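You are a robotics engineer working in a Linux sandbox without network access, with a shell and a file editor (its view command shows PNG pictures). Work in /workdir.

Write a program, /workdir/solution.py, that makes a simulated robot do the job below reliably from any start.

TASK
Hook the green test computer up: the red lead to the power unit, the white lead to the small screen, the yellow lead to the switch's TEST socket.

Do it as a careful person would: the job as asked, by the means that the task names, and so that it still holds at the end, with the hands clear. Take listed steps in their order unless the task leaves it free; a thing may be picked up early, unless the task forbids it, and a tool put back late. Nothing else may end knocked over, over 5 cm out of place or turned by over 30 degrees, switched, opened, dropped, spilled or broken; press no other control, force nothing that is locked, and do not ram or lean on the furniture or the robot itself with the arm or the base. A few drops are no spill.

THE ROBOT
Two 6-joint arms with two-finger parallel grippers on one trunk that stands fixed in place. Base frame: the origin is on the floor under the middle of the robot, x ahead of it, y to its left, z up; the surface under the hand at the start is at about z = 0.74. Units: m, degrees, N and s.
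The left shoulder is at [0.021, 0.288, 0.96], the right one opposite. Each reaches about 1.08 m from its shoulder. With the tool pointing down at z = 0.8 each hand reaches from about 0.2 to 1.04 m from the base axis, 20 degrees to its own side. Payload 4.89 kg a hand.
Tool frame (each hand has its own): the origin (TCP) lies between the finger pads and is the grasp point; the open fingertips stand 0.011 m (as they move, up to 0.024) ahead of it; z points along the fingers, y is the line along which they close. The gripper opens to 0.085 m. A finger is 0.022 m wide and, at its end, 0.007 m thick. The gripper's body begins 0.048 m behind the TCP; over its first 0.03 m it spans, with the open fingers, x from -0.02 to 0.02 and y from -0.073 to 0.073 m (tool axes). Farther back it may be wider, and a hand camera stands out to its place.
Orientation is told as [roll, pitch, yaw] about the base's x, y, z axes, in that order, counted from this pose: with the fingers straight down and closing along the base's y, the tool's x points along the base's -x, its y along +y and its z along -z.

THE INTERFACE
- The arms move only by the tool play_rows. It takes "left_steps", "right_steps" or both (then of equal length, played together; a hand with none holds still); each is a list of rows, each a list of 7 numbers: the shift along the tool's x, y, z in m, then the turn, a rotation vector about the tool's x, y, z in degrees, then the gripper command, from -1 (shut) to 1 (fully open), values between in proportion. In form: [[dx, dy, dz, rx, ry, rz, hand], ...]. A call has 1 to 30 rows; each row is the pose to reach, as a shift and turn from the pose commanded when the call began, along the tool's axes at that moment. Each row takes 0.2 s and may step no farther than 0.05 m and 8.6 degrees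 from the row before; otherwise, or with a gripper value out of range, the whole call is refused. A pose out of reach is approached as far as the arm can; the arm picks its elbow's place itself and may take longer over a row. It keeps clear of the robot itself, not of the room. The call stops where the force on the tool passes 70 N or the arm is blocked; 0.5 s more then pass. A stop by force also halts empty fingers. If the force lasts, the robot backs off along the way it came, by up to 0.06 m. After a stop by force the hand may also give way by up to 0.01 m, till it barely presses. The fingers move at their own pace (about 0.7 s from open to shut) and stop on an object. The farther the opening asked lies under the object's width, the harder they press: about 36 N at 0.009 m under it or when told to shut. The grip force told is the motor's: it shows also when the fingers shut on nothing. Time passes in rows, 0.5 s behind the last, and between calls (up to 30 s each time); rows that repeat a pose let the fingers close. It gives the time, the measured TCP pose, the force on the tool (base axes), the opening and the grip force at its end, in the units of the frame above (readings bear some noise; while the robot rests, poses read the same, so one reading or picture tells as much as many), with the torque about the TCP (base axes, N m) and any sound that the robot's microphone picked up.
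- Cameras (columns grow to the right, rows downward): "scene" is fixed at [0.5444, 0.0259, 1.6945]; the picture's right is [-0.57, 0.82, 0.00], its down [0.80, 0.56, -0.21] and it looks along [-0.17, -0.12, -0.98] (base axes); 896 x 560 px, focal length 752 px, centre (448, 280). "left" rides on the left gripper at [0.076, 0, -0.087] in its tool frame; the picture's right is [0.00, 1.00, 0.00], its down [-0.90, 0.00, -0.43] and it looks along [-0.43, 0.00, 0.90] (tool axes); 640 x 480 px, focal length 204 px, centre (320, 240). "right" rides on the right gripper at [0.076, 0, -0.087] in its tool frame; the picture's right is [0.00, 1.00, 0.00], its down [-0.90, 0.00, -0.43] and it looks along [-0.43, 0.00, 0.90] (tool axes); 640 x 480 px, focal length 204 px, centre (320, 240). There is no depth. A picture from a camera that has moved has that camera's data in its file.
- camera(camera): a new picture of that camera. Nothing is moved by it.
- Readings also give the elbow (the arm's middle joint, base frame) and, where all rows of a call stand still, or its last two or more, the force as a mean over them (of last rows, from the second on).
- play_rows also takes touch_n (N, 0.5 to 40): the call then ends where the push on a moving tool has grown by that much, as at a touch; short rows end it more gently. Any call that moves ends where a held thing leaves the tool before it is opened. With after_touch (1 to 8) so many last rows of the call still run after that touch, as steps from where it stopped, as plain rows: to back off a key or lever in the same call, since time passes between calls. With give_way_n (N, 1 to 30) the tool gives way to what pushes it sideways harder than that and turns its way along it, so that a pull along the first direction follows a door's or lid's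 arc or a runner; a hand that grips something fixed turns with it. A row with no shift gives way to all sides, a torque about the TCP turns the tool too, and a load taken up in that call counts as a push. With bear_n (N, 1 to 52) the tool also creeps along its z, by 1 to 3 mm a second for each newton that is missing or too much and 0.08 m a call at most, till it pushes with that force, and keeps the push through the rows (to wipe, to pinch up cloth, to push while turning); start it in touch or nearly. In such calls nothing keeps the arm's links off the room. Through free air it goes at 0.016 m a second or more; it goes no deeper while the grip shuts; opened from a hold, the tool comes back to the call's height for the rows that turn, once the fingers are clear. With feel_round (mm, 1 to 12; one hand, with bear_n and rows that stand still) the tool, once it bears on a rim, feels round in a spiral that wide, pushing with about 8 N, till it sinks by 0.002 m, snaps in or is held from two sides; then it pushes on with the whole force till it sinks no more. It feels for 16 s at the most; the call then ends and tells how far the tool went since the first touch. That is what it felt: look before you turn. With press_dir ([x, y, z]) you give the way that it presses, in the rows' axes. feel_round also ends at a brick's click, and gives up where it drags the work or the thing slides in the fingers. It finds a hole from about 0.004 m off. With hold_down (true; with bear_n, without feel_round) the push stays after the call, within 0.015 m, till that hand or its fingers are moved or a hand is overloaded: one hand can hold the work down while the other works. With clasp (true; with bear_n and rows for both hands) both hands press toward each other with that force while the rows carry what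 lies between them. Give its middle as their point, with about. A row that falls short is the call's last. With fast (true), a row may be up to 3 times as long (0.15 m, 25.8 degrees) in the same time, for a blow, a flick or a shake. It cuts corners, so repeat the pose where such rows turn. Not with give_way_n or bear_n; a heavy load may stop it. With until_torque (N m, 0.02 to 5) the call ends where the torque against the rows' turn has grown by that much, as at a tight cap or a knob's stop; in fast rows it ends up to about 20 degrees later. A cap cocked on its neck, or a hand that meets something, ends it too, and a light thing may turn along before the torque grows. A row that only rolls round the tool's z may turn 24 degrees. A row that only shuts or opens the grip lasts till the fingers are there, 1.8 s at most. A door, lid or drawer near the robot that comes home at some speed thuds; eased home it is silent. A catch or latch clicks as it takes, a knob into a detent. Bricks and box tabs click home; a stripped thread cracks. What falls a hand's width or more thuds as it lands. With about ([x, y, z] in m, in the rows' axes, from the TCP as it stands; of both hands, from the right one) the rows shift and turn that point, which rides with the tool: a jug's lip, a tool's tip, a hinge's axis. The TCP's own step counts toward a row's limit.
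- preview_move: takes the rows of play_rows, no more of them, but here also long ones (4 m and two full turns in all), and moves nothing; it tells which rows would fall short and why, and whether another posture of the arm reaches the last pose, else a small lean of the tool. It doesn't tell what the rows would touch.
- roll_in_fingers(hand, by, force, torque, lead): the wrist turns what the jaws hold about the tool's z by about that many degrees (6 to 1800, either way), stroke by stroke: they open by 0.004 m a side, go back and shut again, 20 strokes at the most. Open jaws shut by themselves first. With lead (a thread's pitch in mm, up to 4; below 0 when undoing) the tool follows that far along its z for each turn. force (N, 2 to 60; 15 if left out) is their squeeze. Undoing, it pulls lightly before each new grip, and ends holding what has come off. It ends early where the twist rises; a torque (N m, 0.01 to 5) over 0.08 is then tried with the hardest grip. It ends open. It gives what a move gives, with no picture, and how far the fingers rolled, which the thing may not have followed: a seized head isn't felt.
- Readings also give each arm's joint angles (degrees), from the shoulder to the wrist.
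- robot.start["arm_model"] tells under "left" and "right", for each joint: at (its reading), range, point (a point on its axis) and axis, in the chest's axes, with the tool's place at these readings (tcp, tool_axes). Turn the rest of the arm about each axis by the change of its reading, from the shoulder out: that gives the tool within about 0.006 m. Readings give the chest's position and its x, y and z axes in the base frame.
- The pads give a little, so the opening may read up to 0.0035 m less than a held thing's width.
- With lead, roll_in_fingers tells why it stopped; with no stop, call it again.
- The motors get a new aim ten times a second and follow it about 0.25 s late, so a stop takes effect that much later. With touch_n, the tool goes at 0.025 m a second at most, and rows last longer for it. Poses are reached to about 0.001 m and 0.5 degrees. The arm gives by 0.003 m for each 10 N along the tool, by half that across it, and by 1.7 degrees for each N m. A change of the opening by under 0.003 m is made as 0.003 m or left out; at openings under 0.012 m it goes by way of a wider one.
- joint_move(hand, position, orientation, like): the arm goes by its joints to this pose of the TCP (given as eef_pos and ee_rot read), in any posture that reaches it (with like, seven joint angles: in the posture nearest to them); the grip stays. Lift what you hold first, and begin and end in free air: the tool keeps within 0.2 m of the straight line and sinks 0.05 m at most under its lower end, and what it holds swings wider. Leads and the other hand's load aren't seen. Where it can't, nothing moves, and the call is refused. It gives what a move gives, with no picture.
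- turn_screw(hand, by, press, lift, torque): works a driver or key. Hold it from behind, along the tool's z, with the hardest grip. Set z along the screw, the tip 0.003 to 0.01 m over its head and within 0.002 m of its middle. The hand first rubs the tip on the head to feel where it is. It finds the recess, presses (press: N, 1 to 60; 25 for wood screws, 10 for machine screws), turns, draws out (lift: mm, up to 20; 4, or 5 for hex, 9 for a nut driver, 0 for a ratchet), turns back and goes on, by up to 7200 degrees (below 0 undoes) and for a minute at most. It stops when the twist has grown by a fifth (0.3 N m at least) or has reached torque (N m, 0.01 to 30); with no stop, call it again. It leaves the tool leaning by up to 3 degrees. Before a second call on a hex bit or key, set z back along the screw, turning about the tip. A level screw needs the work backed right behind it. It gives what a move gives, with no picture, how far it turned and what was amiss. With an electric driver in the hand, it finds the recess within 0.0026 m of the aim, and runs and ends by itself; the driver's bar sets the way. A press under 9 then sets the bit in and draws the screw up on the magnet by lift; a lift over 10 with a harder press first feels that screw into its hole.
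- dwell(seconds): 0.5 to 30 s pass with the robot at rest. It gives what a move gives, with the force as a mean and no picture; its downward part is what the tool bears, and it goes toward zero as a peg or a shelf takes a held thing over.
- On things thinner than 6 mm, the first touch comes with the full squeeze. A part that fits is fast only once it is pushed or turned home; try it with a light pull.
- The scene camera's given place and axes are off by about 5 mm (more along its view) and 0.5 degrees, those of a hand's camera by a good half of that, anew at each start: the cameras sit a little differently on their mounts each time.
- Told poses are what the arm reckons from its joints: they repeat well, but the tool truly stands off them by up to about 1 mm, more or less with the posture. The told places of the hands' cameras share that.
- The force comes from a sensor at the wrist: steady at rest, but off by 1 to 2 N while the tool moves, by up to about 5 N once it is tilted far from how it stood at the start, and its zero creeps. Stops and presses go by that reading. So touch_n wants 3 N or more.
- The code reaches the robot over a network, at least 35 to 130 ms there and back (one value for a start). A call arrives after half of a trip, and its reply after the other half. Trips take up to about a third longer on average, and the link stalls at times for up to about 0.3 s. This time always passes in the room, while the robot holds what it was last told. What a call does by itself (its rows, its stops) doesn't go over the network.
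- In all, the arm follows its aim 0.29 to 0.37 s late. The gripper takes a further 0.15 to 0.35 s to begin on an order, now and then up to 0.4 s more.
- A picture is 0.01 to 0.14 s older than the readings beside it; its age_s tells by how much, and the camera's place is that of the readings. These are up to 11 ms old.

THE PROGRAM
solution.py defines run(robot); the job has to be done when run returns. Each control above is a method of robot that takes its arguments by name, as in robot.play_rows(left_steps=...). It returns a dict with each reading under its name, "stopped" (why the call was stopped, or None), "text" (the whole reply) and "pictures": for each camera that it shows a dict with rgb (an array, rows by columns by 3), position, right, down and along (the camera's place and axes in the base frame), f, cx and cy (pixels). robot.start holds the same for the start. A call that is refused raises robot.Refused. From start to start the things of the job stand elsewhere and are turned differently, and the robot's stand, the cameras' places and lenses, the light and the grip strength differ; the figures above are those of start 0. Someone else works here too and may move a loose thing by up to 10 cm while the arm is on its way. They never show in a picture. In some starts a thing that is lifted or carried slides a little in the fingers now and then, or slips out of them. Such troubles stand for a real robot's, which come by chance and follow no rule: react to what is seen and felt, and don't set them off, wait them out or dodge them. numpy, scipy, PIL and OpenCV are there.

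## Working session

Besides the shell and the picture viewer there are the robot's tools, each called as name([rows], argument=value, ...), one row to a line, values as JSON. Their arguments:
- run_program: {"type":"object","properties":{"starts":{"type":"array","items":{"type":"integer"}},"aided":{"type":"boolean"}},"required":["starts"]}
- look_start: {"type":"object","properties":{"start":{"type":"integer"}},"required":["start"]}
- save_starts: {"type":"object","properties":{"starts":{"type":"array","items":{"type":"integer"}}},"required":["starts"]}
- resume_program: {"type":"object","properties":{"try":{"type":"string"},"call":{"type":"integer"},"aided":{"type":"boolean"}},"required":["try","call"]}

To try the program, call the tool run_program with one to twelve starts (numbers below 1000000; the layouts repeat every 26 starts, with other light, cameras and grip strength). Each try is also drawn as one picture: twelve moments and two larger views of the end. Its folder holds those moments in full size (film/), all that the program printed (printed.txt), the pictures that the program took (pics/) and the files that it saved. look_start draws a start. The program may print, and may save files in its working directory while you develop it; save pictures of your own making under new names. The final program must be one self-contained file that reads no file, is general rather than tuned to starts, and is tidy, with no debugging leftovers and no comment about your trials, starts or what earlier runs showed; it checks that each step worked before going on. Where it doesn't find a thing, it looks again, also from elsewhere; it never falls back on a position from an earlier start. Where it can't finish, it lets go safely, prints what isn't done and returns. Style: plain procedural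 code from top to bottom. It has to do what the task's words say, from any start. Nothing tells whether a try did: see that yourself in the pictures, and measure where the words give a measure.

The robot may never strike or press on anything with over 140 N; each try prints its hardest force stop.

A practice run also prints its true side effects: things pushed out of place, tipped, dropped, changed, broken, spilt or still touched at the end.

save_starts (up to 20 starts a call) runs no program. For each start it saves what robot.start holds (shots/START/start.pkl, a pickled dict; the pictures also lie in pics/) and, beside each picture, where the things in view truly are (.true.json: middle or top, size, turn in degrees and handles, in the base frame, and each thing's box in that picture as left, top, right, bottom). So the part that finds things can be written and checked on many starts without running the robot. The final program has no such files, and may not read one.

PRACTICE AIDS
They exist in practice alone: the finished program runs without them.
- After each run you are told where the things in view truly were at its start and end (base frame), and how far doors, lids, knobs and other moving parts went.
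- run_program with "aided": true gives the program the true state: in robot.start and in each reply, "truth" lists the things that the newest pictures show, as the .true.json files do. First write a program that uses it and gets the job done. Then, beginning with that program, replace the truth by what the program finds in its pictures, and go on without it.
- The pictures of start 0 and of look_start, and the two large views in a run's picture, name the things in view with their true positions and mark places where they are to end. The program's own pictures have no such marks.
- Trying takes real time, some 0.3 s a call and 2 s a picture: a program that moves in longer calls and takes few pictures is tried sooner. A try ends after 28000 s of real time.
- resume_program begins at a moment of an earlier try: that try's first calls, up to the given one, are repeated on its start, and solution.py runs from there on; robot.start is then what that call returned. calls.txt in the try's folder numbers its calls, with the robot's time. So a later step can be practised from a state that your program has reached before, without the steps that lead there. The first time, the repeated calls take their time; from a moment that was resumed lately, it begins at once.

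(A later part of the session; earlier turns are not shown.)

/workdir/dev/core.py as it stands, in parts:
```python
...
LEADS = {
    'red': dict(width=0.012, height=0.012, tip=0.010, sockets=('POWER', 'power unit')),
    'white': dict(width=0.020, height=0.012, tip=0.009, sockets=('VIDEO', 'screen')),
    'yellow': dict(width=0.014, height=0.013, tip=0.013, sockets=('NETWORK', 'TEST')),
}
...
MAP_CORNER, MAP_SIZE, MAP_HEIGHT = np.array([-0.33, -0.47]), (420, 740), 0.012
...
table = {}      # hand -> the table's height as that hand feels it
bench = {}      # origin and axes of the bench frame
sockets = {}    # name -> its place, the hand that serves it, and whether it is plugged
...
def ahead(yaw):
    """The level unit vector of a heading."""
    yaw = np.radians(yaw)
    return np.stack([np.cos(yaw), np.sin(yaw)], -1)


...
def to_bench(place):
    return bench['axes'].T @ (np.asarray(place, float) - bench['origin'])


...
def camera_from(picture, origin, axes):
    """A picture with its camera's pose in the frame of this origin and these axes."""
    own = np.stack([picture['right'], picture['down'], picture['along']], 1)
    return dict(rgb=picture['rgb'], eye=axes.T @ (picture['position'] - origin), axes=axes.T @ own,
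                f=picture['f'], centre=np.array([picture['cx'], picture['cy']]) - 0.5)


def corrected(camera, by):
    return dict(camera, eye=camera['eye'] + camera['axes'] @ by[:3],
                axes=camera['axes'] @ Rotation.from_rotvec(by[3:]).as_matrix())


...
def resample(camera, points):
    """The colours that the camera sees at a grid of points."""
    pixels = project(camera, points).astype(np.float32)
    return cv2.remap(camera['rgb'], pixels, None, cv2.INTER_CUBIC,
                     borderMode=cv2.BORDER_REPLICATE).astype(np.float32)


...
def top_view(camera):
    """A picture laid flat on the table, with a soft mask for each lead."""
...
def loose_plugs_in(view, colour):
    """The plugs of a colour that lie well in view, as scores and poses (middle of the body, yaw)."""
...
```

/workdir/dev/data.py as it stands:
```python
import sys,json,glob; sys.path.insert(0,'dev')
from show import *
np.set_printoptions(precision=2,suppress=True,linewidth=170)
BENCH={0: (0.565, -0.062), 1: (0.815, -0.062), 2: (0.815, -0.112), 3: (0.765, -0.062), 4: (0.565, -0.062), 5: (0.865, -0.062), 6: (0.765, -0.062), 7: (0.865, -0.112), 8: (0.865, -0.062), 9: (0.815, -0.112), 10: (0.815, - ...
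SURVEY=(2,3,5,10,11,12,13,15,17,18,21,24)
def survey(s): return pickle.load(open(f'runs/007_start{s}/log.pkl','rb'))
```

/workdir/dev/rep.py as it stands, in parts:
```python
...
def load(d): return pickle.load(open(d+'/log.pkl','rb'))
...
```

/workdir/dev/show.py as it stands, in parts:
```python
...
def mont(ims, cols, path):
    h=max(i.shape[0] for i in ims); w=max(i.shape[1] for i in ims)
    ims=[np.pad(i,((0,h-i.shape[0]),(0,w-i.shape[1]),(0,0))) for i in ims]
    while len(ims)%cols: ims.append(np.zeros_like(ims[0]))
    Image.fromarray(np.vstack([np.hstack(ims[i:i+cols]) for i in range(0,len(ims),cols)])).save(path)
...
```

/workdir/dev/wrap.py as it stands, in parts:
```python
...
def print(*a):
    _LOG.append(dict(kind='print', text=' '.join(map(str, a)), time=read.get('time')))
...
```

```bash
cd /workdir; python3 dev/rep.py 9 | cut -c1-1500
```

```text
0 (L0) t=593 pics 97 table {'l': -0.1, 'r': -0.1} z {'r': 35.8, 'l': 35.8}
    Pulling the red clear; Pulling the red clear; Pulling the red clear; Pulling the red clear; red> power unit; red> POWER; Laying the yellow aside; Laying the yellow aside; Laying the yellow aside; Laying the yellow aside; white is no longer where it was; Pulling the white clear; white is no longer where it was; white is no longer where it was; Pulling the white clear; white is no longer where it was; white is no longer where it was; white is no longer where it was; white is no longer where it was; Cannot finish: the white lead would not go in; Not done: the white lead is not in the socket VIDEO; Not done: the white lead is not in the socket screen; Not done: the yellow lead is not in the socket NETWORK; Not done: the yellow lead is not in the socket TEST
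1 (L1) t=801 pics 94 table {'l': -0.4, 'r': -0.0} z {'r': 36.2, 'l': 35.5}
    Pulling the yellow clear; red> POWER; red> power unit; Pulling the yellow clear; Pulling the yellow clear; Pulling the yellow clear; Laying the yellow aside; Pulling the white clear; white> screen; white> VIDEO; Pulling the yellow clear; yellow> NETWORK; Pulling the yellow clear; Pulling the yellow clear; [#408 heard: pop]; Pulling the yellow clear; Pulling the yellow clear; Pulling the yellow clear; Pulling the yellow clear; Pulling the yellow clear; [#492 STOP pick_up/pull_clear/pinch/move: stopped in row 8 (right hand): the force]; Pulling the yellow clear; [#507 STOP pick_up/pull_clear/pinch/move: stopped in row 8 (right hand): the force]; Pulling the yellow clear; Cannot finish: the yellow lead would not go in; Not done: the yellow lead is not in the socket TEST
3 (L3) t=681 pics 111 table {'l': 0.2, 'r': -0.1} z {'r': 35.8, 'l': 35.7}
    Pulling the red clear; Pulling the red clear; Pulling the red clear; Pulling the red clear; Pulling the white clear; Pulling the white clear; Pulling the red clear; Pulling the white clear; white is no longer where it was; red> power unit; red> POWER; Laying the yellow aside; Laying the yellow aside; [#348 STOP move_aside/put_down/shift: stopped in row 4 (right hand): the force]; Laying the yellow aside; [#373 STOP move_aside/put_down/shift: stopped in row 4 (right hand): the force]; Pulling the yellow clear; white is no longer where it was; white is no longer where it was; Pulling the white clear; Pulling the white clear; white is no longer where it was; Pulling the white clear; Pulling the white clear; Pulling the white clear; Pulling the white clear; Cannot finish: the white lead would not go in; Not done: the white lead is not in the socket VIDEO; Not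 done: the white lead is not in the socket screen; Not done: the yellow lead is not in the socket NETWORK; Not done: the yellow lead is not in the socket TEST
10 (L10) t=537 pics 88 table {'l': 0.4, 'r': -0.2} z {'r': 35.4, 'l': 36.4}
    Pulling the red clear; Pulling the red clear; red> power unit; red> POWER; Laying the yellow aside; Laying the yellow aside; Laying the yellow aside; Laying the yellow aside; white is no longer where it was; white is no longer where it was; white is no longer where it was; white is no longer where it was; white is no longer where it was; white is no longer where it was; white is no longer where it was; Pulling the white clear; white is no longer where it was; Cannot finish: the white lead would not go in; Not done: the white lead is not in the socket VIDEO; Not done: the white lead is not in the socket screen; Not done: the yellow lead is not in the socket NETWORK; Not done: the yellow lead is not in the socket TEST
17 (L17) t=416 pics 65 table {'l': -0.2, 'r': -0.2} z {'r': 36.0, 'l': 35.0}
    Pulling the yellow clear; Pulling the yellow clear; Pulling the yellow clear; Laying the yellow aside; Pulling the red clear; Pulling the red clear; Pulling the red clear; Pulling the red clear; Pulling the red clear; Pulling the red clear; Pulling the red clear; Pulling the red clear; Pulling the red clear; Cannot finish: the red lead would not go in; Not done: the red lead is not in the socket POWER; Not done: the red lead is not in the socket power unit; Not done: the white lead is not in the socket VIDEO; Not done: the white lead is not in the socket screen; Not done: the yellow lead is not in the socket NETWORK; Not done: the yellow lead is not in the socket TEST
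18 (L18) t=407 pics 79 table {'r': -0.7} z {'r': 34.9}
    red> power unit; red> POWER; Laying the yellow aside; Laying the yellow aside; Pulling the yellow clear; Laying the yellow aside; Pulling the white clear; Pulling the white clear; white is no longer where it was; Pulling the white clear; Pulling the white clear; Pulling the white clear; Pulling the white clear; Pulling the white clear; white is no longer where it was; Cannot finish: the white lead would not go in; Not done: the white lead is not in the socket VIDEO; Not done: the white lead is not in the socket screen; Not done: the yellow lead is not in the socket NETWORK; Not done: the yellow lead is not in the socket TEST
20 (L20) t=5 pics 7 table {} z {}
    Cannot finish: the computer's front face is not to be seen; Not done: the red lead is not in the socket POWER; Not done: the red lead is not in the socket power unit; Not done: the white lead is not in the socket VIDEO; Not done: the white lead is not in the socket screen; Not done: the yellow lead is not in the socket NETWORK; Not done: the yellow lead is not in the socket TEST
24 (L24) t=645 pics 114 table {'l': -0.3, 'r': -0.4} z {'r': 36.0, 'l': 35.3}
    white is no longer where it was; white is no longer where it was; white is no longer where it was; white is no longer where it was; Pulling the red clear; Pulling the red clear; red> power unit; red> POWER; Laying the yellow aside; Laying the yellow aside; Laying the yellow aside; Laying the yellow aside; white> VIDEO; white is no longer where it was; Pulling the white clear; Pulling the white clear; Pulling the white clear; Pulling the white clear; white is no longer where it was; Pulling the white clear; white is no longer where it was; white is no longer where it was; Cannot finish: the white lead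 would not go in; Not done: the white lead is not in the socket screen; Not done: the yellow lead is not in the socket NETWORK; Not done: the yellow lead is not in the socket TEST
```

```bash
cd /workdir; cat > dev/replay.py <<'E'
import sys,os; sys.path.insert(0,'dev')
from rep import *
import core as K
def shots(d,where=None):
    D=load(d); out=[]
    for e in D['log']:
        if e['kind']=='camera' and (where is None or any(w in e['stack'] for w in ([where] if isinstance(where,str) else where))):
            e['dir']=d; out.append(e)
    return out
def rgb(e): return np.array(Image.open('%s/pics/%03d_%s.png'%(e['dir'],e['n'],e['args']['camera'])).convert('RGB'))
def camera(e):
    K.bench.update(e['bench']); K.sockets.clear(); K.sockets.update(e['state']['sockets']); K.table.update(e['state']['table'])
    h=e['args']['camera']
    return K.corrected(K.camera_from(dict(e['pic'],rgb=rgb(e)),K.bench['origin'],K.bench['axes']),e['state']['mount'][h])
def true_plugs(e,col):
    out=[]
    for t in e['truth']:
        if t['name']==col+' plug':
            yaw=t['yaw']+90; p=K.to_bench(t['centre']); out.append(np.array([*(p[:2]-K.LEADS[col]['tip']/2*K.ahead(yaw)),yaw,p[2]]))
    return out
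def px(xy): return tuple(int(round(v)) for v in ((np.asarray(xy)-K.MAP_CORNER)*1000)[::-1])
def draw(e,crop=None,scale=1):
    cam=camera(e); V=K.top_view(cam)
    x,y=K.MAP_CORNER[:,None,None]+np.indices(K.MAP_SIZE)/1000
    im=K.resample(cam,np.stack([x,y,np.full_like(x,.012)],-1)); im=np.clip(im*min(2,140/np.median(im[V['seen']>0])),0,255).astype(np.uint8)
    m=(np.clip(np.stack([V['red']+V['yellow']+V['white'],V['yellow']+V['white'],V['white']+.2*(1-V['seen'])],-1),0,1)*255).astype(np.uint8)
    F={}
    for col in K.LEADS:
        F[col]=K.loose_plugs_in(V,col)
        for s,p in F[col]:
            cv2.arrowedLine(m,px(p[:2]-.01*K.ahead(p[2])),px(p[:2]+.02*K.ahead(p[2])),(0,200,0),1)
    out=[]
    for a in (im,m):
        if crop is not None:
            j,i=px(crop[:2]); r=int(crop[2]*1000); a=np.pad(a,((r,r),(r,r),(0,0)))[i:i+2*r,j:j+2*r]
        a=up(a[::-1,::-1],scale); cv2.putText(a,'%s#%d'%(e['dir'].split('start')[1],e['n']),(2,12),0,.45,(0,255,255)); out.append(a)
    return out,V,F
E
cat > dev/t.py <<'E'
import sys; sys.path.insert(0,'dev')
from replay import *
ims=[]
for d,k in (('runs/009_start0',[0,1,10,11]),('runs/009_start10',[0,8,9]),('runs/009_start17',[0,4]),('runs/009_start24',[0]),('runs/009_start18',[7,9])):
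    S=shots(d,'close_look')
    for i in k:
        e=S[i]; camera(e); p=K.to_bench(e['read'][e['args']['camera']+'_eef_pos'])
        o,V,F=draw(e,(p[0]-.03,p[1],.085),2); ims+=o
        print(d,e['n'],p,{c:[(round(float(s),2),q.round(3).tolist()) for s,q in f if np.linalg.norm(q[:2]-p[:2])<.04] for c,f in F.items()})
mont(ims,4,'tmp/a.png')
E
python3 dev/t.py; python3 - <<'E'
import sys; sys.path.insert(0,'/workdir/dev')
from rep import *
for e in load('/workdir/runs/009_start20')['log']:
    if 'rep' in e: print(e['n'],e['kind'],e['stack'][:2],e['rep']['text'][:150] if e['kind']=='preview_move' else '',e['bench']['origin'])
E
```

```text
1 play_rows ['calibrate', 'travel']  [1.12 1.04 0.74]
2 preview_move ['calibrate', 'travel'] left hand would fall short: row 1 (row 1: joint 3 at its end (1 is at the shoulder); short by 0.269 m and 0.0 degrees; no clear posture reaches the la [1.12 1.04 0.74]
3 camera ['calibrate']  [1.12 1.04 0.74]
4 preview_move ['calibrate', 'travel'] left hand would fall short: row 1 (row 1: joint 3 at its end (1 is at the shoulder); short by 0.313 m and 0.0 degrees; no clear posture reaches the la [1.12 1.04 0.74]
5 camera ['calibrate']  [1.12 1.04 0.74]
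6 play_rows ['calibrate', 'travel']  [1.12 1.04 0.74]
7 preview_move ['calibrate', 'travel'] right hand would fall short: row 1 (row 1: joint 3 at its end (1 is at the shoulder); short by 0.823 m and 0.0 degrees; no clear posture reaches the l [1.12 1.04 0.74]
8 camera ['calibrate']  [1.12 1.04 0.74]
9 preview_move ['calibrate', 'travel'] right hand would fall short: row 1 (row 1: joint 3 at its end (1 is at the shoulder); short by 0.807 m and 0.0 degrees; no clear posture reaches the l [1.12 1.04 0.74]
10 camera ['calibrate']  [1.12 1.04 0.74]
11 preview_move ['find_front', 'travel'] right hand would fall short: row 1 (row 1: joint 3 at its end (1 is at the shoulder); short by 0.915 m and 11.0 degrees; no clear posture reaches the  [1.12 1.04 0.74]
12 camera ['find_front', 'look']  [1.12 1.04 0.74]
13 preview_move ['find_front', 'travel'] right hand would fall short: row 1 (row 1: joint 3 at its end (1 is at the shoulder); short by 0.871 m and 11.0 degrees; no clear posture reaches the  [1.12 1.04 0.74]
14 camera ['find_front', 'look']  [1.12 1.04 0.74]
15 preview_move ['find_front', 'travel'] right hand would fall short: row 1 (row 1: joint 3 at its end (1 is at the shoulder); short by 0.953 m and 12.0 degrees; no clear posture reaches the  [1.12 1.04 0.74]
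16 camera ['find_front', 'look']  [1.12 1.04 0.74]Traceback (most recent call last):
  File "/workdir/dev/t.py", line 7, in <module>
    e=S[i]; camera(e); p=K.to_bench(e['read'][e['args']['camera']+'_eef_pos'])
            ~~~~~~^^^
  File "/workdir/dev/replay.py", line 14, in camera
    return K.corrected(K.camera_from(dict(e['pic'],rgb=rgb(e)),K.bench['origin'],K.bench['axes']),e['state']['mount'][h])
                                                       ~~~^^^
  File "/workdir/dev/replay.py", line 10, in rgb
    def rgb(e): return np.array(Image.open('%s/pics/%03d_%s.png'%(e['dir'],e['n'],e['args']['camera'])).convert('RGB'))
                                ~~~~~~~~~~^^^^^^^^^^^^^^^^^^^^^^^^^^^^^^^^^^^^^^^^^^^^^^^^^^^^^^^^^^^^^
    fp = builtins.open(filename, "rb")
FileNotFoundError: [Errno 2] No such file or directory: 'runs/009_start0/pics/077_left.png'
```

View /workdir/tmp/a.png

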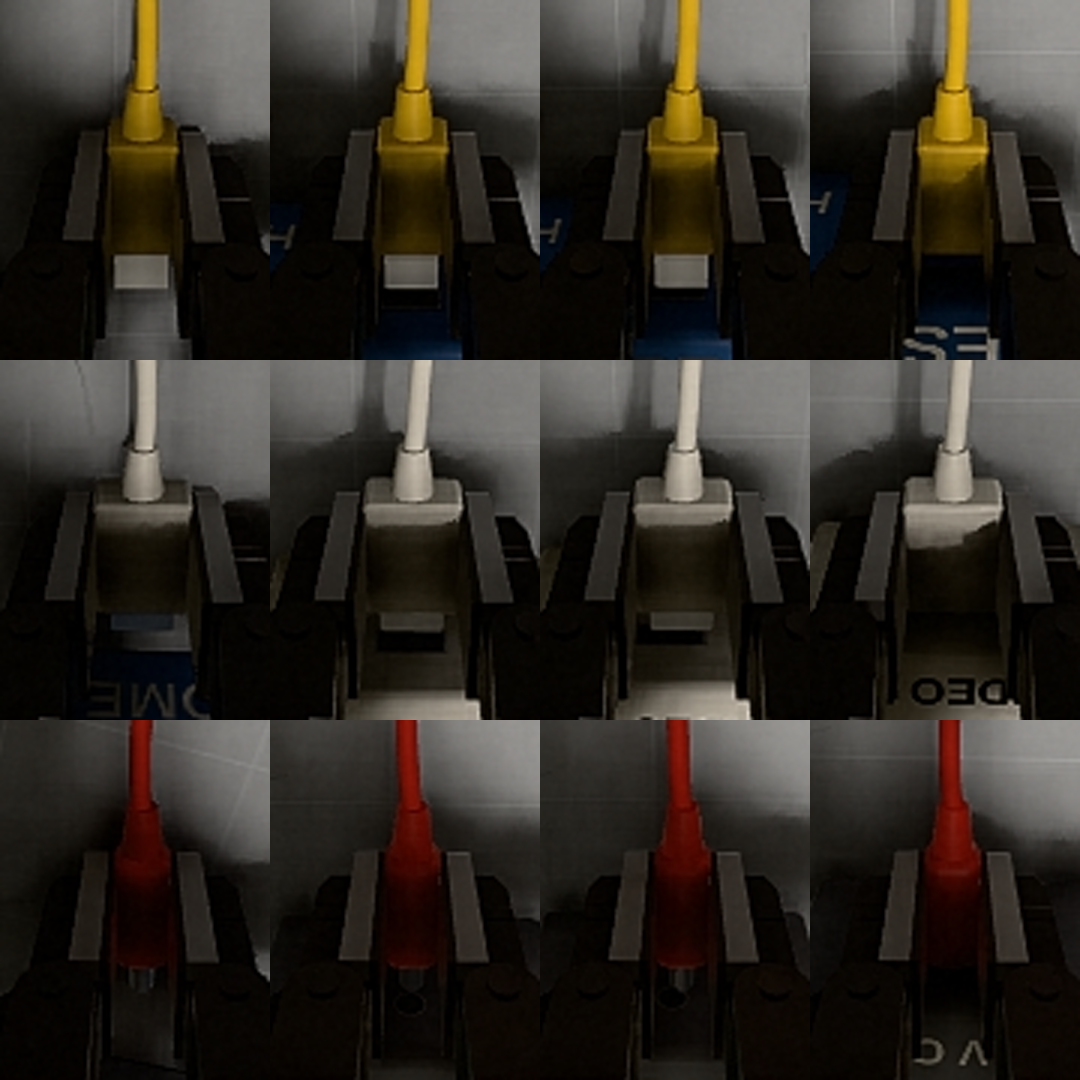

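```bash
cd /workdir && ls && ls dev && cat dev/core.py
```

```text
__pycache__
dev
pics
runs
shots
solution.py
start0
tmp
ba.py
ba1.py
base.py
build.sh
cal.py
core.py
data.py
e1.py
e2.py
e3.py
e4.py
lead.py
lead2.py
rep.py
replay.py
show.py
sock.py
t.py
wrap.py
"""Hooks the green test computer up to the power unit, the small screen and the switch.

Unless a name says otherwise, places are in the bench frame: x is zero on the units' front faces
and negative in front of them, y runs to the left from the computer's middle, z is the height
above the table. Lengths are in metres, yaw and pitch in degrees.
"""
import cv2
import numpy as np
from scipy.ndimage import map_coordinates
from scipy.optimize import least_squares
from scipy.spatial.transform import Rotation

# The leads in the order of the job, with their plugs' sizes and their sockets.
LEADS = {
    'red': dict(width=0.012, height=0.012, tip=0.010, sockets=('POWER', 'power unit')),
    'white': dict(width=0.020, height=0.012, tip=0.009, sockets=('VIDEO', 'screen')),
    'yellow': dict(width=0.014, height=0.013, tip=0.013, sockets=('NETWORK', 'TEST')),
}
HALF_BODY = 0.014       # half the length of a plug's body
GRIP_BACK = 0.002       # a plug is gripped this far behind the middle of its body
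CABLE = 0.004           # a cable's thickness
# Socket shapes: width, height, the name on the computer and the name on another unit.
SHAPES = {
    'round': (0.0072, 0.0072, 'POWER', 'power unit'),
    'flat': (0.0168, 0.0072, 'VIDEO', 'screen'),
    'square': (0.0146, 0.0108, 'NETWORK', 'switch'),
}

TABLE = 0.74            # rough height of the table in the base frame; each hand feels it
OPEN = 0.085            # the gripper's full opening
TIP_OPEN, TIP_SHUT = 0.011, 0.0244      # fingertips ahead of the TCP
FINGER = 0.0075         # a fingertip's thickness
TRAVEL = 0.090          # TCP height at which fingers and a held plug pass over everything
REST = {'left': (0.5, 0.36, 1.08), 'right': (0.5, -0.4, 1.05)}      # base frame
SIDE = {'left': 1, 'right': -1}
POINTING_DOWN = np.diag([-1.0, 1.0, -1.0])

# The top view: its corner, its size in pixels of 1 mm, and the height of its plane.
MAP_CORNER, MAP_SIZE, MAP_HEIGHT = np.array([-0.33, -0.47]), (420, 740), 0.012
FACE_PIXEL = 0.00025    # pixel size of the view of the units' faces

read = {}       # the newest readings
aim = {}        # hand -> commanded place and axes (base frame) and opening
mount = {}      # hand -> correction of its camera's pose
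table = {}      # hand -> the table's height as that hand feels it
bench = {}      # origin and axes of the bench frame
sockets = {}    # name -> its place, the hand that serves it, and whether it is plugged
heard = []      # all sounds so far


class CannotFinish(Exception):
    pass


# ---------------------------------------------------------------- frames and motion

def ramp(value, low, high):
    return np.clip((value - low) / (high - low), 0, 1)


def ahead(yaw):
    """The level unit vector of a heading."""
    yaw = np.radians(yaw)
    return np.stack([np.cos(yaw), np.sin(yaw)], -1)


def to_base(place):
    return bench['origin'] + bench['axes'] @ np.asarray(place, float)


def to_bench(place):
    return bench['axes'].T @ (np.asarray(place, float) - bench['origin'])


def set_bench(x, y, yaw):
    bench['origin'] = np.array([x, y, TABLE])
    bench['axes'] = Rotation.from_euler('z', yaw, degrees=True).as_matrix()


def measured(hand):
    """The tool's place and axes in the base frame."""
    turn = Rotation.from_euler('xyz', read[hand + '_ee_rot'], degrees=True)
    return np.array(read[hand + '_eef_pos'], float), turn.as_matrix() @ POINTING_DOWN


def here(hand):
    return to_bench(measured(hand)[0])


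def push_felt(hand):
    """How hard the tool presses toward the units."""
    return -bench['axes'][:, 0] @ read[hand + '_ft_force']


def take(reply):
    read.update(reply)
    heard.extend(line for line in reply['text'].splitlines() if line.startswith('heard'))


def row_to(hand, place, yaw, pitch):
    """The shift and turn from the commanded pose to this one, along the tool's axes."""
    turn = Rotation.from_euler('xyz', [0, pitch, yaw], degrees=True).as_matrix()
    axes = aim[hand]['axes']
    goal_axes = bench['axes'] @ turn @ POINTING_DOWN
    return np.concatenate([axes.T @ (to_base(place) - aim[hand]['place']),
                           Rotation.from_matrix(axes.T @ goal_axes).as_rotvec(degrees=True)])


def in_reach(robot, hand, place, yaw=0.0, pitch=0.0):
    row = [*row_to(hand, place, yaw, pitch).tolist(), 1.0]
    return 'short' not in robot.preview_move(**{hand + '_steps': [row]})['text']


def play(robot, hand, row, step=0.04, rest=1, touch=None):
    """Plays one straight move and keeps track of the commanded pose. True if it wasn't stopped."""
    count = max(1, np.linalg.norm(row[:3]) / step, np.linalg.norm(row[3:]) / 7)
    count = min(int(np.ceil(count)), 30 - rest)
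    grip = float(np.clip(2 * aim[hand]['gap'] / OPEN - 1, -1, 1))
    rows = [[*(row * min(k / count, 1)).tolist(), grip] for k in range(1, count + rest + 1)]
    take(robot.play_rows(**{hand + '_steps': rows}, **({'touch_n': touch} if touch else {})))

    place = aim[hand]['place'] + aim[hand]['axes'] @ row[:3]
    axes = aim[hand]['axes'] @ Rotation.from_rotvec(row[3:], degrees=True).as_matrix()
    real_place, real_axes = measured(hand)
    loaded = np.linalg.norm(read[hand + '_ft_force']) > 2.5
    arrived = not read['stopped'] and (loaded or np.linalg.norm(real_place - place) < 0.003)
    trust = 1.0 if not arrived else 0.0 if loaded else 0.3
    error = Rotation.from_matrix(axes.T @ real_axes).as_rotvec()
    aim[hand]['place'] = place + trust * (real_place - place)
    aim[hand]['axes'] = axes @ Rotation.from_rotvec(trust * error).as_matrix()
    return arrived


def move(robot, hand, place, yaw=0.0, pitch=0.0, **how):
    return play(robot, hand, row_to(hand, place, yaw, pitch), **how)


def shift(robot, hand, by, **how):
    """Moves the tool by this much without turning it."""
    return play(robot, hand, np.append(aim[hand]['axes'].T @ bench['axes'] @ by, [0, 0, 0]), **how)


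def set_gap(robot, hand, gap):
    """Opens or shuts the fingers on the spot and returns their opening."""
    aim[hand]['gap'] = gap
    play(robot, hand, np.zeros(6), rest=3)
    return read[hand + '_finger_gap']


def rise(robot, hand, **how):
    """Goes straight up to the travelling height."""
    climb = TRAVEL - here(hand)[2]
    return climb < 0.003 or shift(robot, hand, [0, 0, climb], step=0.012, **how)


def go_to_rest(robot, hand):
    if np.linalg.norm(measured(hand)[0] - REST[hand]) > 0.01:
        rise(robot, hand)
        aim[hand]['gap'] = OPEN
        place = to_bench(REST[hand])
        if here(hand)[0] > -0.06 and here(hand)[2] < 0.2:
            shift(robot, hand, [-0.06 - here(hand)[0], 0, 0.04])
        move(robot, hand, place, -np.degrees(np.arcsin(bench['axes'][1, 0])))


def travel(robot, hand, place, yaw=0.0, pitch=0.0):
    """Brings an empty, open hand to a pose above the bench, with the other hand out of its way."""
    go_to_rest(robot, 'left' if hand == 'right' else 'right')
    rise(robot, hand)
    aim[hand]['gap'] = OPEN
    return in_reach(robot, hand, place, yaw, pitch) and move(robot, hand, place, yaw, pitch, rest=3)


# ---------------------------------------------------------------- cameras

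def camera_from(picture, origin, axes):
    """A picture with its camera's pose in the frame of this origin and these axes."""
    own = np.stack([picture['right'], picture['down'], picture['along']], 1)
    return dict(rgb=picture['rgb'], eye=axes.T @ (picture['position'] - origin), axes=axes.T @ own,
                f=picture['f'], centre=np.array([picture['cx'], picture['cy']]) - 0.5)


def corrected(camera, by):
    return dict(camera, eye=camera['eye'] + camera['axes'] @ by[:3],
                axes=camera['axes'] @ Rotation.from_rotvec(by[3:]).as_matrix())


def look(robot, hand):
    picture = robot.camera(camera=hand)['pictures'][hand]
    return corrected(camera_from(picture, bench['origin'], bench['axes']), mount[hand])


def project(camera, points):
    local = (points - camera['eye']) @ camera['axes']
    return camera['centre'] + camera['f'] * local[..., :2] / np.maximum(local[..., 2:], 1e-3)


def resample(camera, points):
    """The colours that the camera sees at a grid of points."""
    pixels = project(camera, points).astype(np.float32)
    return cv2.remap(camera['rgb'], pixels, None, cv2.INTER_CUBIC,
                     borderMode=cv2.BORDER_REPLICATE).astype(np.float32)


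def finger_outline(gap):
    """Points on the open pads' outline (tool frame), with the way along it and the way outward."""
    outline = []
    for side in (-1, 1):
        y = side * gap / 2
        outline += [([x, y, TIP_OPEN], [1, 0, 0], [0, 0, 1]) for x in np.linspace(-0.005, 0.005, 7)]
        outline += [([-0.011, y, TIP_OPEN - z], [0, 0, 1], [-1, 0, 0]) for z in np.linspace(0.006, 0.02, 7)]
        outline += [([0.010, y + side * d, TIP_OPEN - 0.0022], [0, 1, 0], [0, 0, 1])
                    for d in np.linspace(0.001, 0.005, 5)]
    return [np.array(part, float) for part in zip(*outline)]


def fit_mount(cameras, gap):
    """The camera correction that lays the pads' outline on the pictures, and the share that fits."""
    camera = dict(cameras[0], eye=np.mean([c['eye'] for c in cameras], 0),
                  axes=np.mean([c['axes'] for c in cameras], 0))
    light = np.max([cv2.GaussianBlur(c['rgb'].max(2).astype(np.float32), (0, 0), 0.6) for c in cameras], 0)
    points, along, outward = finger_outline(gap)
    pixels = project(camera, points)
    normal = (project(camera, points + 0.001 * along) - pixels)[:, ::-1] * [1, -1]
    normal *= np.sign(np.sum(normal * (project(camera, points + 0.001 * outward) - pixels), 1))[:, None]
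    normal /= np.linalg.norm(normal, axis=1)[:, None]

    def light_at(where):
        return map_coordinates(light, [where[..., 1], where[..., 0]], order=1)

    across = np.arange(-0.009, 0.0091, 0.00075)
    shifts = np.stack(np.meshgrid(across, across, 1.5 * across[::2]), -1).reshape(-1, 3)
    pixels = project(camera, points - (shifts @ camera['axes'].T)[:, None])
    contrast = light_at(pixels + 1.2 * normal) - light_at(pixels - 1.2 * normal)
    by = np.append(shifts[np.argmax(contrast.sum(1))], [0, 0, 0])
    steps = np.linspace(-2, 2, 41)
    for _ in range(3):
        pixels = project(corrected(camera, by), points)
        slope = np.gradient(light_at(pixels[:, None] + steps[:, None] * normal[:, None]), axis=1)
        weight = np.maximum(slope, 0) ** 2 + 1e-9
        edges = pixels + (weight @ steps / weight.sum(1))[:, None] * normal

        def misfit(c):
            return np.sum((project(corrected(camera, c), points) - edges) * normal, 1)

        by = least_squares(lambda c: np.concatenate([2 * np.tanh(misfit(c) / 0.6), c[:3] / 0.003, c[3:] / 0.005]),
                           by, x_scale=0.001).x
    return by, np.mean((abs(misfit(by)) < 0.5) & (slope.max(1) > 0.3))


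def calibrate(robot, hand):
    """Finds how the hand's camera sits on its mount, from its own fingers seen against the mat."""
    cameras = []
    for x, y in ((-0.18, 0.06), (-0.16, 0.09), (-0.20, 0.02), (-0.14, 0.12), (-0.22, 0.10)):
        travel(robot, hand, [x, SIDE[hand] * y, 0.13])
        cameras.append(camera_from(robot.camera(camera=hand)['pictures'][hand], *measured(hand)))
        if len(cameras) > 1:
            mount[hand], share = fit_mount(cameras, read[hand + '_finger_gap'])
            if share > 0.85:
                return
    if share < 0.6:
        raise CannotFinish(f'the {hand} camera does not show its fingers clearly')


# ---------------------------------------------------------------- the bench and its sockets

def green_blob(rgb):
    """The largest green patch of a picture."""
    green = cv2.inRange(cv2.cvtColor(np.clip(rgb, 0, 255).astype(np.uint8), cv2.COLOR_RGB2HSV),
                        (45, 60, 18), (88, 255, 255))
    green = cv2.morphologyEx(green, cv2.MORPH_OPEN, np.ones((3, 3)))
    green = cv2.morphologyEx(green, cv2.MORPH_CLOSE, np.ones((5, 5)))
    count, labels, stats, _ = cv2.connectedComponentsWithStats(green)
    return labels == (1 + np.argmax(stats[1:, cv2.CC_STAT_AREA]) if count > 1 else -1)


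def computer_in(pictures):
    """The rough middle of the green computer (base frame), or None."""
    best, best_area = None, 0.003
    for picture in pictures:
        camera = camera_from(picture, np.zeros(3), np.eye(3))
        rows, columns = np.nonzero(green_blob(camera['rgb']))
        if len(rows) > 100:
            ray = camera['axes'] @ [*((np.array([columns.mean(), rows.mean()]) - camera['centre']) / camera['f']), 1]
            depth = (TABLE + 0.032 - camera['eye'][2]) / ray[2]
            area = len(rows) * (depth / camera['f']) ** 2
            if depth > 0 and best_area < area < 0.05:
                best, best_area = camera['eye'] + depth * ray, area
    return best


def find_computer(robot):
    """Sets the bench frame roughly."""
    set_bench(0, 0, 0)
    middle = computer_in(robot.start['pictures'].values())
    for x, y in ((0.5, -0.1), (0.7, -0.1), (0.6, -0.35), (0.5, 0.1)):
        if middle is None:
            travel(robot, 'right', [x, y, 0.33])
            middle = computer_in(robot.camera(camera=name)['pictures'][name] for name in ('right', 'scene'))
    if middle is None:
        raise CannotFinish('the green computer is not to be seen')
    set_bench(middle[0] - 0.048, middle[1], 0)


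def find_front(robot):
    """Lays the bench frame on the line where the computer's front face meets the table."""
    x, y = np.meshgrid(np.arange(-0.1, 0.1, 0.001), np.arange(-0.16, 0.16, 0.001), indexing='ij')
    for back, side in ((0.05, 0.0), (0.08, -0.03), (0.03, 0.03)):
        travel(robot, 'right', [-back, side, 0.15], pitch=-20)
        green = green_blob(resample(look(robot, 'right'), np.stack([x, y, np.full_like(x, 0.002)], -1)))
        columns = np.nonzero(green.any(0))[0]
        if len(columns) < 100:
            continue
        xs, ys = x[np.argmax(green[:, columns], 0), 0], y[0, columns]
        slope = np.median((xs[60:] - xs[:-60]) / (ys[60:] - ys[:-60]))
        on_line = abs(xs - slope * ys - np.median(xs - slope * ys)) < 0.003
        if on_line.sum() > 80:
            slope, offset = np.polyfit(ys[on_line], xs[on_line], 1)
            middle = (ys[on_line].min() + ys[on_line].max()) / 2
            set_bench(*to_base([offset + slope * middle, middle, 0])[:2], -np.degrees(np.arctan(slope)))
            return
    raise CannotFinish("the computer's front face is not to be seen")


def face_points(y, z, half_width, half_height):
    """A grid on the plane of the units' faces, as somebody in front of them sees it."""
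    right, down = np.meshgrid(np.arange(-half_width, half_width, FACE_PIXEL),
                              np.arange(-half_height, half_height, FACE_PIXEL))
    return np.stack([np.zeros_like(right), y - right, z - down], -1)
< truncated lines 358-631 >
...Ex(every, cv2.MORPH_OPEN, cv2.getStructuringElement(cv2.MORPH_ELLIPSE, (9, 9)))
    others = np.max([view[c] for c in LEADS if c != colour], 0)
    fixed = np.max([view[c] for c in plugged if c != colour] + [np.zeros_like(every)], 0)
    length = np.linspace(-0.012, 0.012, 13)
    if sample(view, others, spread_out(pose, length, np.linspace(-width / 2, width / 2, 9)), 0.008).mean() > 0.06:
        return None

    def free(side, margin, low):
        outer = width / 2 + margin + FINGER
        swept = spread_out(pose, length, side * np.arange(width / 2 + 0.0025, outer + 0.0015, 0.001))
        upper = spread_out(pose, length, side * np.arange(0, outer + 0.004, 0.001))
        hanging = 0.003 + 0.033 * ramp(upper[:, 0], -0.135, -0.05)
        knuckles = np.concatenate([spread_out(pose, [-0.0195, 0.0195], [side * (outer + 0.006)]),
                                   spread_out(pose, [-0.0135, 0.0135], [side * (outer + 0.024)])])
        finger = spread_out(pose, np.linspace(-0.02, 0.02, 9), side * np.arange(0, outer + 0.012, 0.002))
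        seats = [sockets[name]['place'] for name in sockets if sockets[name]['plugged']]
        return (knuckles[:, 0].max() < -0.002
                and sample(view, every if low < CABLE else thick, swept, 0.006).mean() < 0.02
                and sample(view, fixed, upper[hanging > 0.006], hanging[hanging > 0.006]).sum() < 4
                and not any(np.any((finger[:, 0] > -0.042) & (abs(finger[:, 1] - seat[1]) < 0.010)) for seat in seats))

    for low in lows:
        left, right = (next((margin for margin in (0.007, 0.005, 0.0035, 0.0025) if free(side, margin, low)), None)
                       for side in (1, -1))
        if left and right:
            return pose[:2] + (left - right) / 2 * ahead(pose[2] + 90), width + left + right, low
    return None


def in_a_lane(xy, colours):
    """Whether a plug there would lie under one of these leads once that is plugged in."""
    return np.any([(xy[..., 0] > -0.14) & (abs(xy[..., 1] - sockets[name]['place'][1]) < 0.038)
                   for colour in colours for name in LEADS[colour]['sockets']], 0)


def free_spot(views, plugs, colour, near, toward):
    """A clear place on the mat for a plug, close to where it is and to its socket."""
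    earlier = list(LEADS)[:list(LEADS).index(colour)]
    spots = np.stack(np.meshgrid(np.arange(-0.19, -0.045, 0.01), np.arange(-0.36, 0.19, 0.005), [0.0]), -1).reshape(-1, 3)
    cost = np.linalg.norm(spots[:, :2] - near[:2], axis=1) + 0.7 * abs(spots[:, 1] - toward)
    if earlier:
        cost += 0.5 * in_a_lane(spots[:, :2], earlier)
    half = LEADS[colour]['width'] / 2 + 0.018
    patches = spread_out(spots, np.arange(-0.03, 0.031, 0.003), np.arange(-half, half, 0.002))
    nearest = np.argmin([abs(spots[:, 1] - view['eye'][1]) for view in views[:2]], 0)
    for index, view in enumerate(views[:2]):
        others = np.max([view[c] for c in LEADS if c != colour], 0) > 0.6
        cost += (nearest == index) * 6 * sample(view, others.astype(np.float32), patches, 0.005).mean(1)
    for other in (pose for poses in plugs.values() for pose in poses):
        if np.linalg.norm(other[:2] - near[:2]) > 0.01:
            apart = other[:2] - spots[:, :2]
            cost += 0.5 * ((abs(apart[:, 1]) < 0.034) & (apart[:, 0] < 0.05) & (apart[:, 0] > -0.11))
    return spots[np.argmin(cost), :2]


# ---------------------------------------------------------------- handling

def feel_table(robot, hand, views):
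    """Touches a bare place of the mat with the fingertips."""
    spots = np.stack(np.meshgrid(np.arange(-0.2, -0.06, 0.01), SIDE[hand] * np.arange(0.02, 0.2, 0.01), [0.0]), -1)
    spots = spots.reshape(-1, 3)
    patches = spread_out(spots, np.arange(-0.026, 0.027, 0.002), np.arange(-0.026, 0.027, 0.002))
    clutter = sum(sample(view, view[colour], patches, 0.005).mean(1) for view in views for colour in LEADS)
    tried = []
    for spot in spots[np.argsort(clutter.round(3) + 0.004 * (spots[:, 0] < -0.17), kind='stable')]:
        if len(tried) == 3:
            break
        if any(np.linalg.norm(spot - other) < 0.04 for other in tried) or not travel(robot, hand, [*spot[:2], TRAVEL]):
            continue
        tried.append(spot)
        aim[hand]['gap'] = 0.015
        if move(robot, hand, [*spot[:2], TIP_SHUT + 0.005], step=0.01, touch=6):
            move(robot, hand, [*spot[:2], TIP_SHUT - 0.006], step=0.0006, touch=3)
        play(robot, hand, np.zeros(6), rest=2)
        table[hand] = here(hand)[2] - TIP_SHUT
        rise(robot, hand)
        if abs(table[hand]) < 0.0025:
            return
    raise CannotFinish(f'the {hand} hand did not feel the table')


def hand_for(robot, place, yaw, wanted):
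    """The wanted hand if it reaches down to this place, else the other one if that does."""
    for hand in (wanted, 'left' if wanted == 'right' else 'right'):
        if all(in_reach(robot, hand, [*place[:2], z], yaw) for z in (TRAVEL, TIP_SHUT)):
            return hand
    return None


def close_look(robot, hand, colour, plug):
    """The view from right above a plug and the plug's exact pose, which is None if it has gone."""
    travel(robot, hand, [min(plug[0], -0.01), plug[1], TRAVEL], np.clip(plug[2], -45, 45))
    view = top_view(look(robot, hand))
    found = [pose for _, pose in loose_plugs_in(view, colour) if np.linalg.norm(pose[:2] - plug[:2]) < 0.015]
    if not found:
        return view, None
    pose = found[0]
    for search in ((0.006, 13, np.arange(-4, 5, 2.0)), (0.001, 9, np.arange(-2, 2.1, 0.5))):
        pose, _ = best_pose(lambda poses: edge_score(view, colour, poses), pose, *search)
    return view, pose


def let_go(robot, hand):
    set_gap(robot, hand, read[hand + '_finger_gap'] + 0.010)
    aim[hand]['held'] = None
    rise(robot, hand, touch=6)


def pinch(robot, hand, grip, yaw, width):
    """Lowers the fingers around something on the mat and shuts them. True if they hold that width."""
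    place, aim[hand]['gap'], low = grip
    move(robot, hand, [*place, TRAVEL], yaw, rest=3)
    z = table[hand] + TIP_SHUT + low
    if not move(robot, hand, [*place, z], yaw, step=0.01, touch=5) and here(hand)[2] > z + 0.0015:
        rise(robot, hand)
        return False
    if abs(set_gap(robot, hand, 0) - width) > 0.0025:
        set_gap(robot, hand, grip[1])
        rise(robot, hand, touch=6)
        return False
    return True


def pull_clear(robot, hand, view, colour, plug):
    """Draws a plug out of a tight place by its cable."""
    for pose in cable_behind(view, colour, plug)[2:]:
        grip = room_for_fingers(view, colour, pose, CABLE, [0.0008])
        yaw = (pose[2] + 90) % 180 - 90
        if grip and in_reach(robot, hand, [*grip[0], TRAVEL], yaw):
            if pinch(robot, hand, grip, yaw, CABLE - 0.001):
                away = (pose[:2] - plug[:2]) / np.linalg.norm(pose[:2] - plug[:2])
                end = pose[:2] + away * max(0.045, plug[0] + 0.055)
                end[0] = max(end[0], -0.24)
                shift(robot, hand, [*(end - pose[:2]), 0.004], step=0.006, touch=5)
                let_go(robot, hand)
            return


def pick_up(robot, hand, colour, plug, by_cable=False):
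    """Grips a plug by its body and lifts it. Where there is no room for that, it is pulled clear instead."""
    lead = LEADS[colour]
    view, plug = close_look(robot, hand, colour, plug)
    if plug is None:
        print(f'The {colour} plug is no longer where it was.')
        return False
    middle = np.append(plug[:2] - GRIP_BACK * ahead(plug[2]), plug[2])
    grip = room_for_fingers(view, colour, middle, lead['width'], [0.0008, CABLE + 0.0006])
    if by_cable or grip is None or not in_reach(robot, hand, [*grip[0], TRAVEL], plug[2]):
        print(f'Pulling the {colour} plug clear by its cable.')
        pull_clear(robot, hand, view, colour, plug)
        return False
    if not pinch(robot, hand, grip, plug[2], lead['width']):
        print(f'The fingers did not get the {colour} plug.')
        return False
    aim[hand]['held'] = dict(colour=colour, over=here(hand)[2] - table[hand] - lead['height'] / 2,
                             ahead=GRIP_BACK + HALF_BODY + lead['tip'], first=look(robot, hand))
    return True


def still_holds(hand):
    return abs(read[hand + '_finger_gap'] - LEADS[aim[hand]['held']['colour']]['width']) < 0.0025


def carry(robot, hand, place):
    """Carries the held plug over everything to a place, pointing at the units."""
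    return (rise(robot, hand, touch=8) and move(robot, hand, [*place[:2], TRAVEL], step=0.01, touch=8)
            and move(robot, hand, place, step=0.01, touch=6) and still_holds(hand))


def put_down(robot, hand, spot=None):
    """Lays the held plug on the mat: at this spot, or else right below and a little away from the units."""
    held = aim[hand]['held']
    if still_holds(hand):
        z = table[hand] + held['over'] + LEADS[held['colour']]['height'] / 2
        if spot is None:
            shift(robot, hand, [min(0, -0.055 - here(hand)[0]), 0, 0], step=0.01, touch=8)
        else:
            carry(robot, hand, [*spot, z + 0.01])
        shift(robot, hand, [0, 0, z - here(hand)[2]], step=0.005, touch=4)
    let_go(robot, hand)


def push_home(robot, hand, name):
    """Pushes the held plug into a socket, trying a little aside where it meets the rim. True if it holds."""
    held = aim[hand]['held']
    tip = LEADS[held['colour']]['tip']
    at_mouth = sockets[name]['place'] + [-held['ahead'], 0, held['over']]
    if not carry(robot, hand, at_mouth - [0.007, 0, 0]):
        return False
    look(robot, hand)
    for left, up in ((0, 0), (0, 1), (0, -1), (1, 0), (-1, 0), (0, 2), (0, -2)):
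        front = at_mouth + [-0.003, 0.0016 * left, 0.0016 * up]
        for _ in range(3):
            move(robot, hand, front, step=0.003, rest=2)
            if np.linalg.norm((here(hand) - front)[1:]) < 0.0005:
                break
        sounds = len(heard)
        for _ in range(16):
            shift(robot, hand, [0.002, 0, 0], step=0.001)
            depth, force = here(hand)[0] - at_mouth[0], push_felt(hand)
            snapped = any('snap' in sound for sound in heard[sounds:])
            if snapped or force > (32 if depth > 0.0025 else 14) or not still_holds(hand):
                break
        if snapped or depth > tip - 0.0015:
            move(robot, hand, here(hand) - [0.0015, 0, 0], step=0.003, rest=2)
            if still_holds(hand) and here(hand)[0] - at_mouth[0] > depth - 0.001 and push_felt(hand) < -1.5:
                move(robot, hand, here(hand), step=0.002)
                return True
        move(robot, hand, front, step=0.002)
        if not still_holds(hand):
            break
    return False


# ---------------------------------------------------------------- the job

def socket_of(colour, plugs, plug):
    """The socket that a loose plug is meant for: the left plug goes to the left socket."""
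    names = sorted((name for name in LEADS[colour]['sockets'] if not sockets[name]['plugged']),
                   key=lambda name: sockets[name]['place'][1])
    if len(plugs[colour]) == len(names):
        return names[[pose is plug for pose in plugs[colour]].index(True)]
    return min(names, key=lambda name: abs(sockets[name]['place'][1] - plug[1]))


def plug_in_the_way(views, plugs, colour):
    """A plug of a later lead that lies on this lead or where this lead will hang."""
    for later in list(LEADS)[list(LEADS).index(colour) + 1:]:
        for plug in plugs[later]:
            view = min(views[:2], key=lambda v: abs(v['eye'][1] - plug[1]))
            half = LEADS[later]['width'] / 2
            around = spread_out(plug, np.linspace(-0.025, 0.02, 20), np.linspace(-half - 0.004, half + 0.004, 15))
            if in_a_lane(plug[:2], [colour]) or sample(view, view[colour], around, 0.005).mean() > 0.03:
                yield later, plug


def move_aside(robot, views, plugs, colour, plug):
    name = socket_of(colour, plugs, plug)
    spot = free_spot(views, plugs, colour, plug, sockets[name]['place'][1])
    hand = hand_for(robot, plug, np.clip(plug[2], -45, 45), sockets[name]['hand'])
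    if hand and pick_up(robot, hand, colour, plug):
        print(f'Laying the {colour} plug aside.')
        put_down(robot, hand, spot)


def connect(robot, colour):
    names = LEADS[colour]['sockets']
    moves_aside = failures = 0
    while not all(sockets[name]['plugged'] for name in names):
        if failures > 8:
            raise CannotFinish(f'the {colour} lead would not go in')
        untouched = not any(sockets[name]['plugged'] for name in names)
        views, plugs = overview(robot, list(LEADS)[list(LEADS).index(colour):] if untouched else [colour])
        if not plugs[colour]:
            raise CannotFinish(f'the {colour} plug is not to be seen')
        for hand in sorted({socket['hand'] for socket in sockets.values()} - set(table)):
            feel_table(robot, hand, views)

        in_the_way = next(plug_in_the_way(views, plugs, colour), None)
        if in_the_way and untouched and moves_aside < 4:
            moves_aside += 1
            move_aside(robot, views, plugs, *in_the_way)
            continue

        # First the plug that moves away from its twin, so that it doesn't come to hang over it.
        to_the_left = np.mean([pose[1] for pose in plugs[colour]]) > np.mean([sockets[n]['place'][1] for n in names])
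        plug = plugs[colour][0 if to_the_left else -1]
        name = socket_of(colour, plugs, plug)
        hand = sockets[name]['hand']
        failures += 1
        if hand_for(robot, plug, np.clip(plug[2], -45, 45), hand) != hand:
            move_aside(robot, views, plugs, colour, plug)
        elif pick_up(robot, hand, colour, plug):
            if push_home(robot, hand, name):
                let_go(robot, hand)
                sockets[name]['plugged'], failures = True, 0
                print(f'The {colour} plug is home: {name}.')
            else:
                print(f'The {colour} plug did not go home: {name}.')
                put_down(robot, hand)


def run(robot):
    for store in (read, aim, mount, table, bench, sockets, heard):
        store.clear()
    take(robot.start)
    for hand in SIDE:
        place, axes = measured(hand)
        aim[hand] = dict(place=place, axes=axes, gap=OPEN, held=None)
    try:
        find_computer(robot)
        for hand in ('left', 'right'):
            calibrate(robot, hand)
        find_front(robot)
        find_sockets(robot)
        for colour in LEADS:
            connect(robot, colour)
    except (CannotFinish, robot.Refused) as trouble:
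        print('Cannot finish:', trouble)
    for hand in SIDE:
        if aim[hand]['held']:
            put_down(robot, hand)
        go_to_rest(robot, hand)
    for colour, lead in LEADS.items():
        for name in lead['sockets']:
            if not sockets.get(name, {}).get('plugged'):
                print(f'Not done: the {colour} lead is not in the socket {name}.')
```

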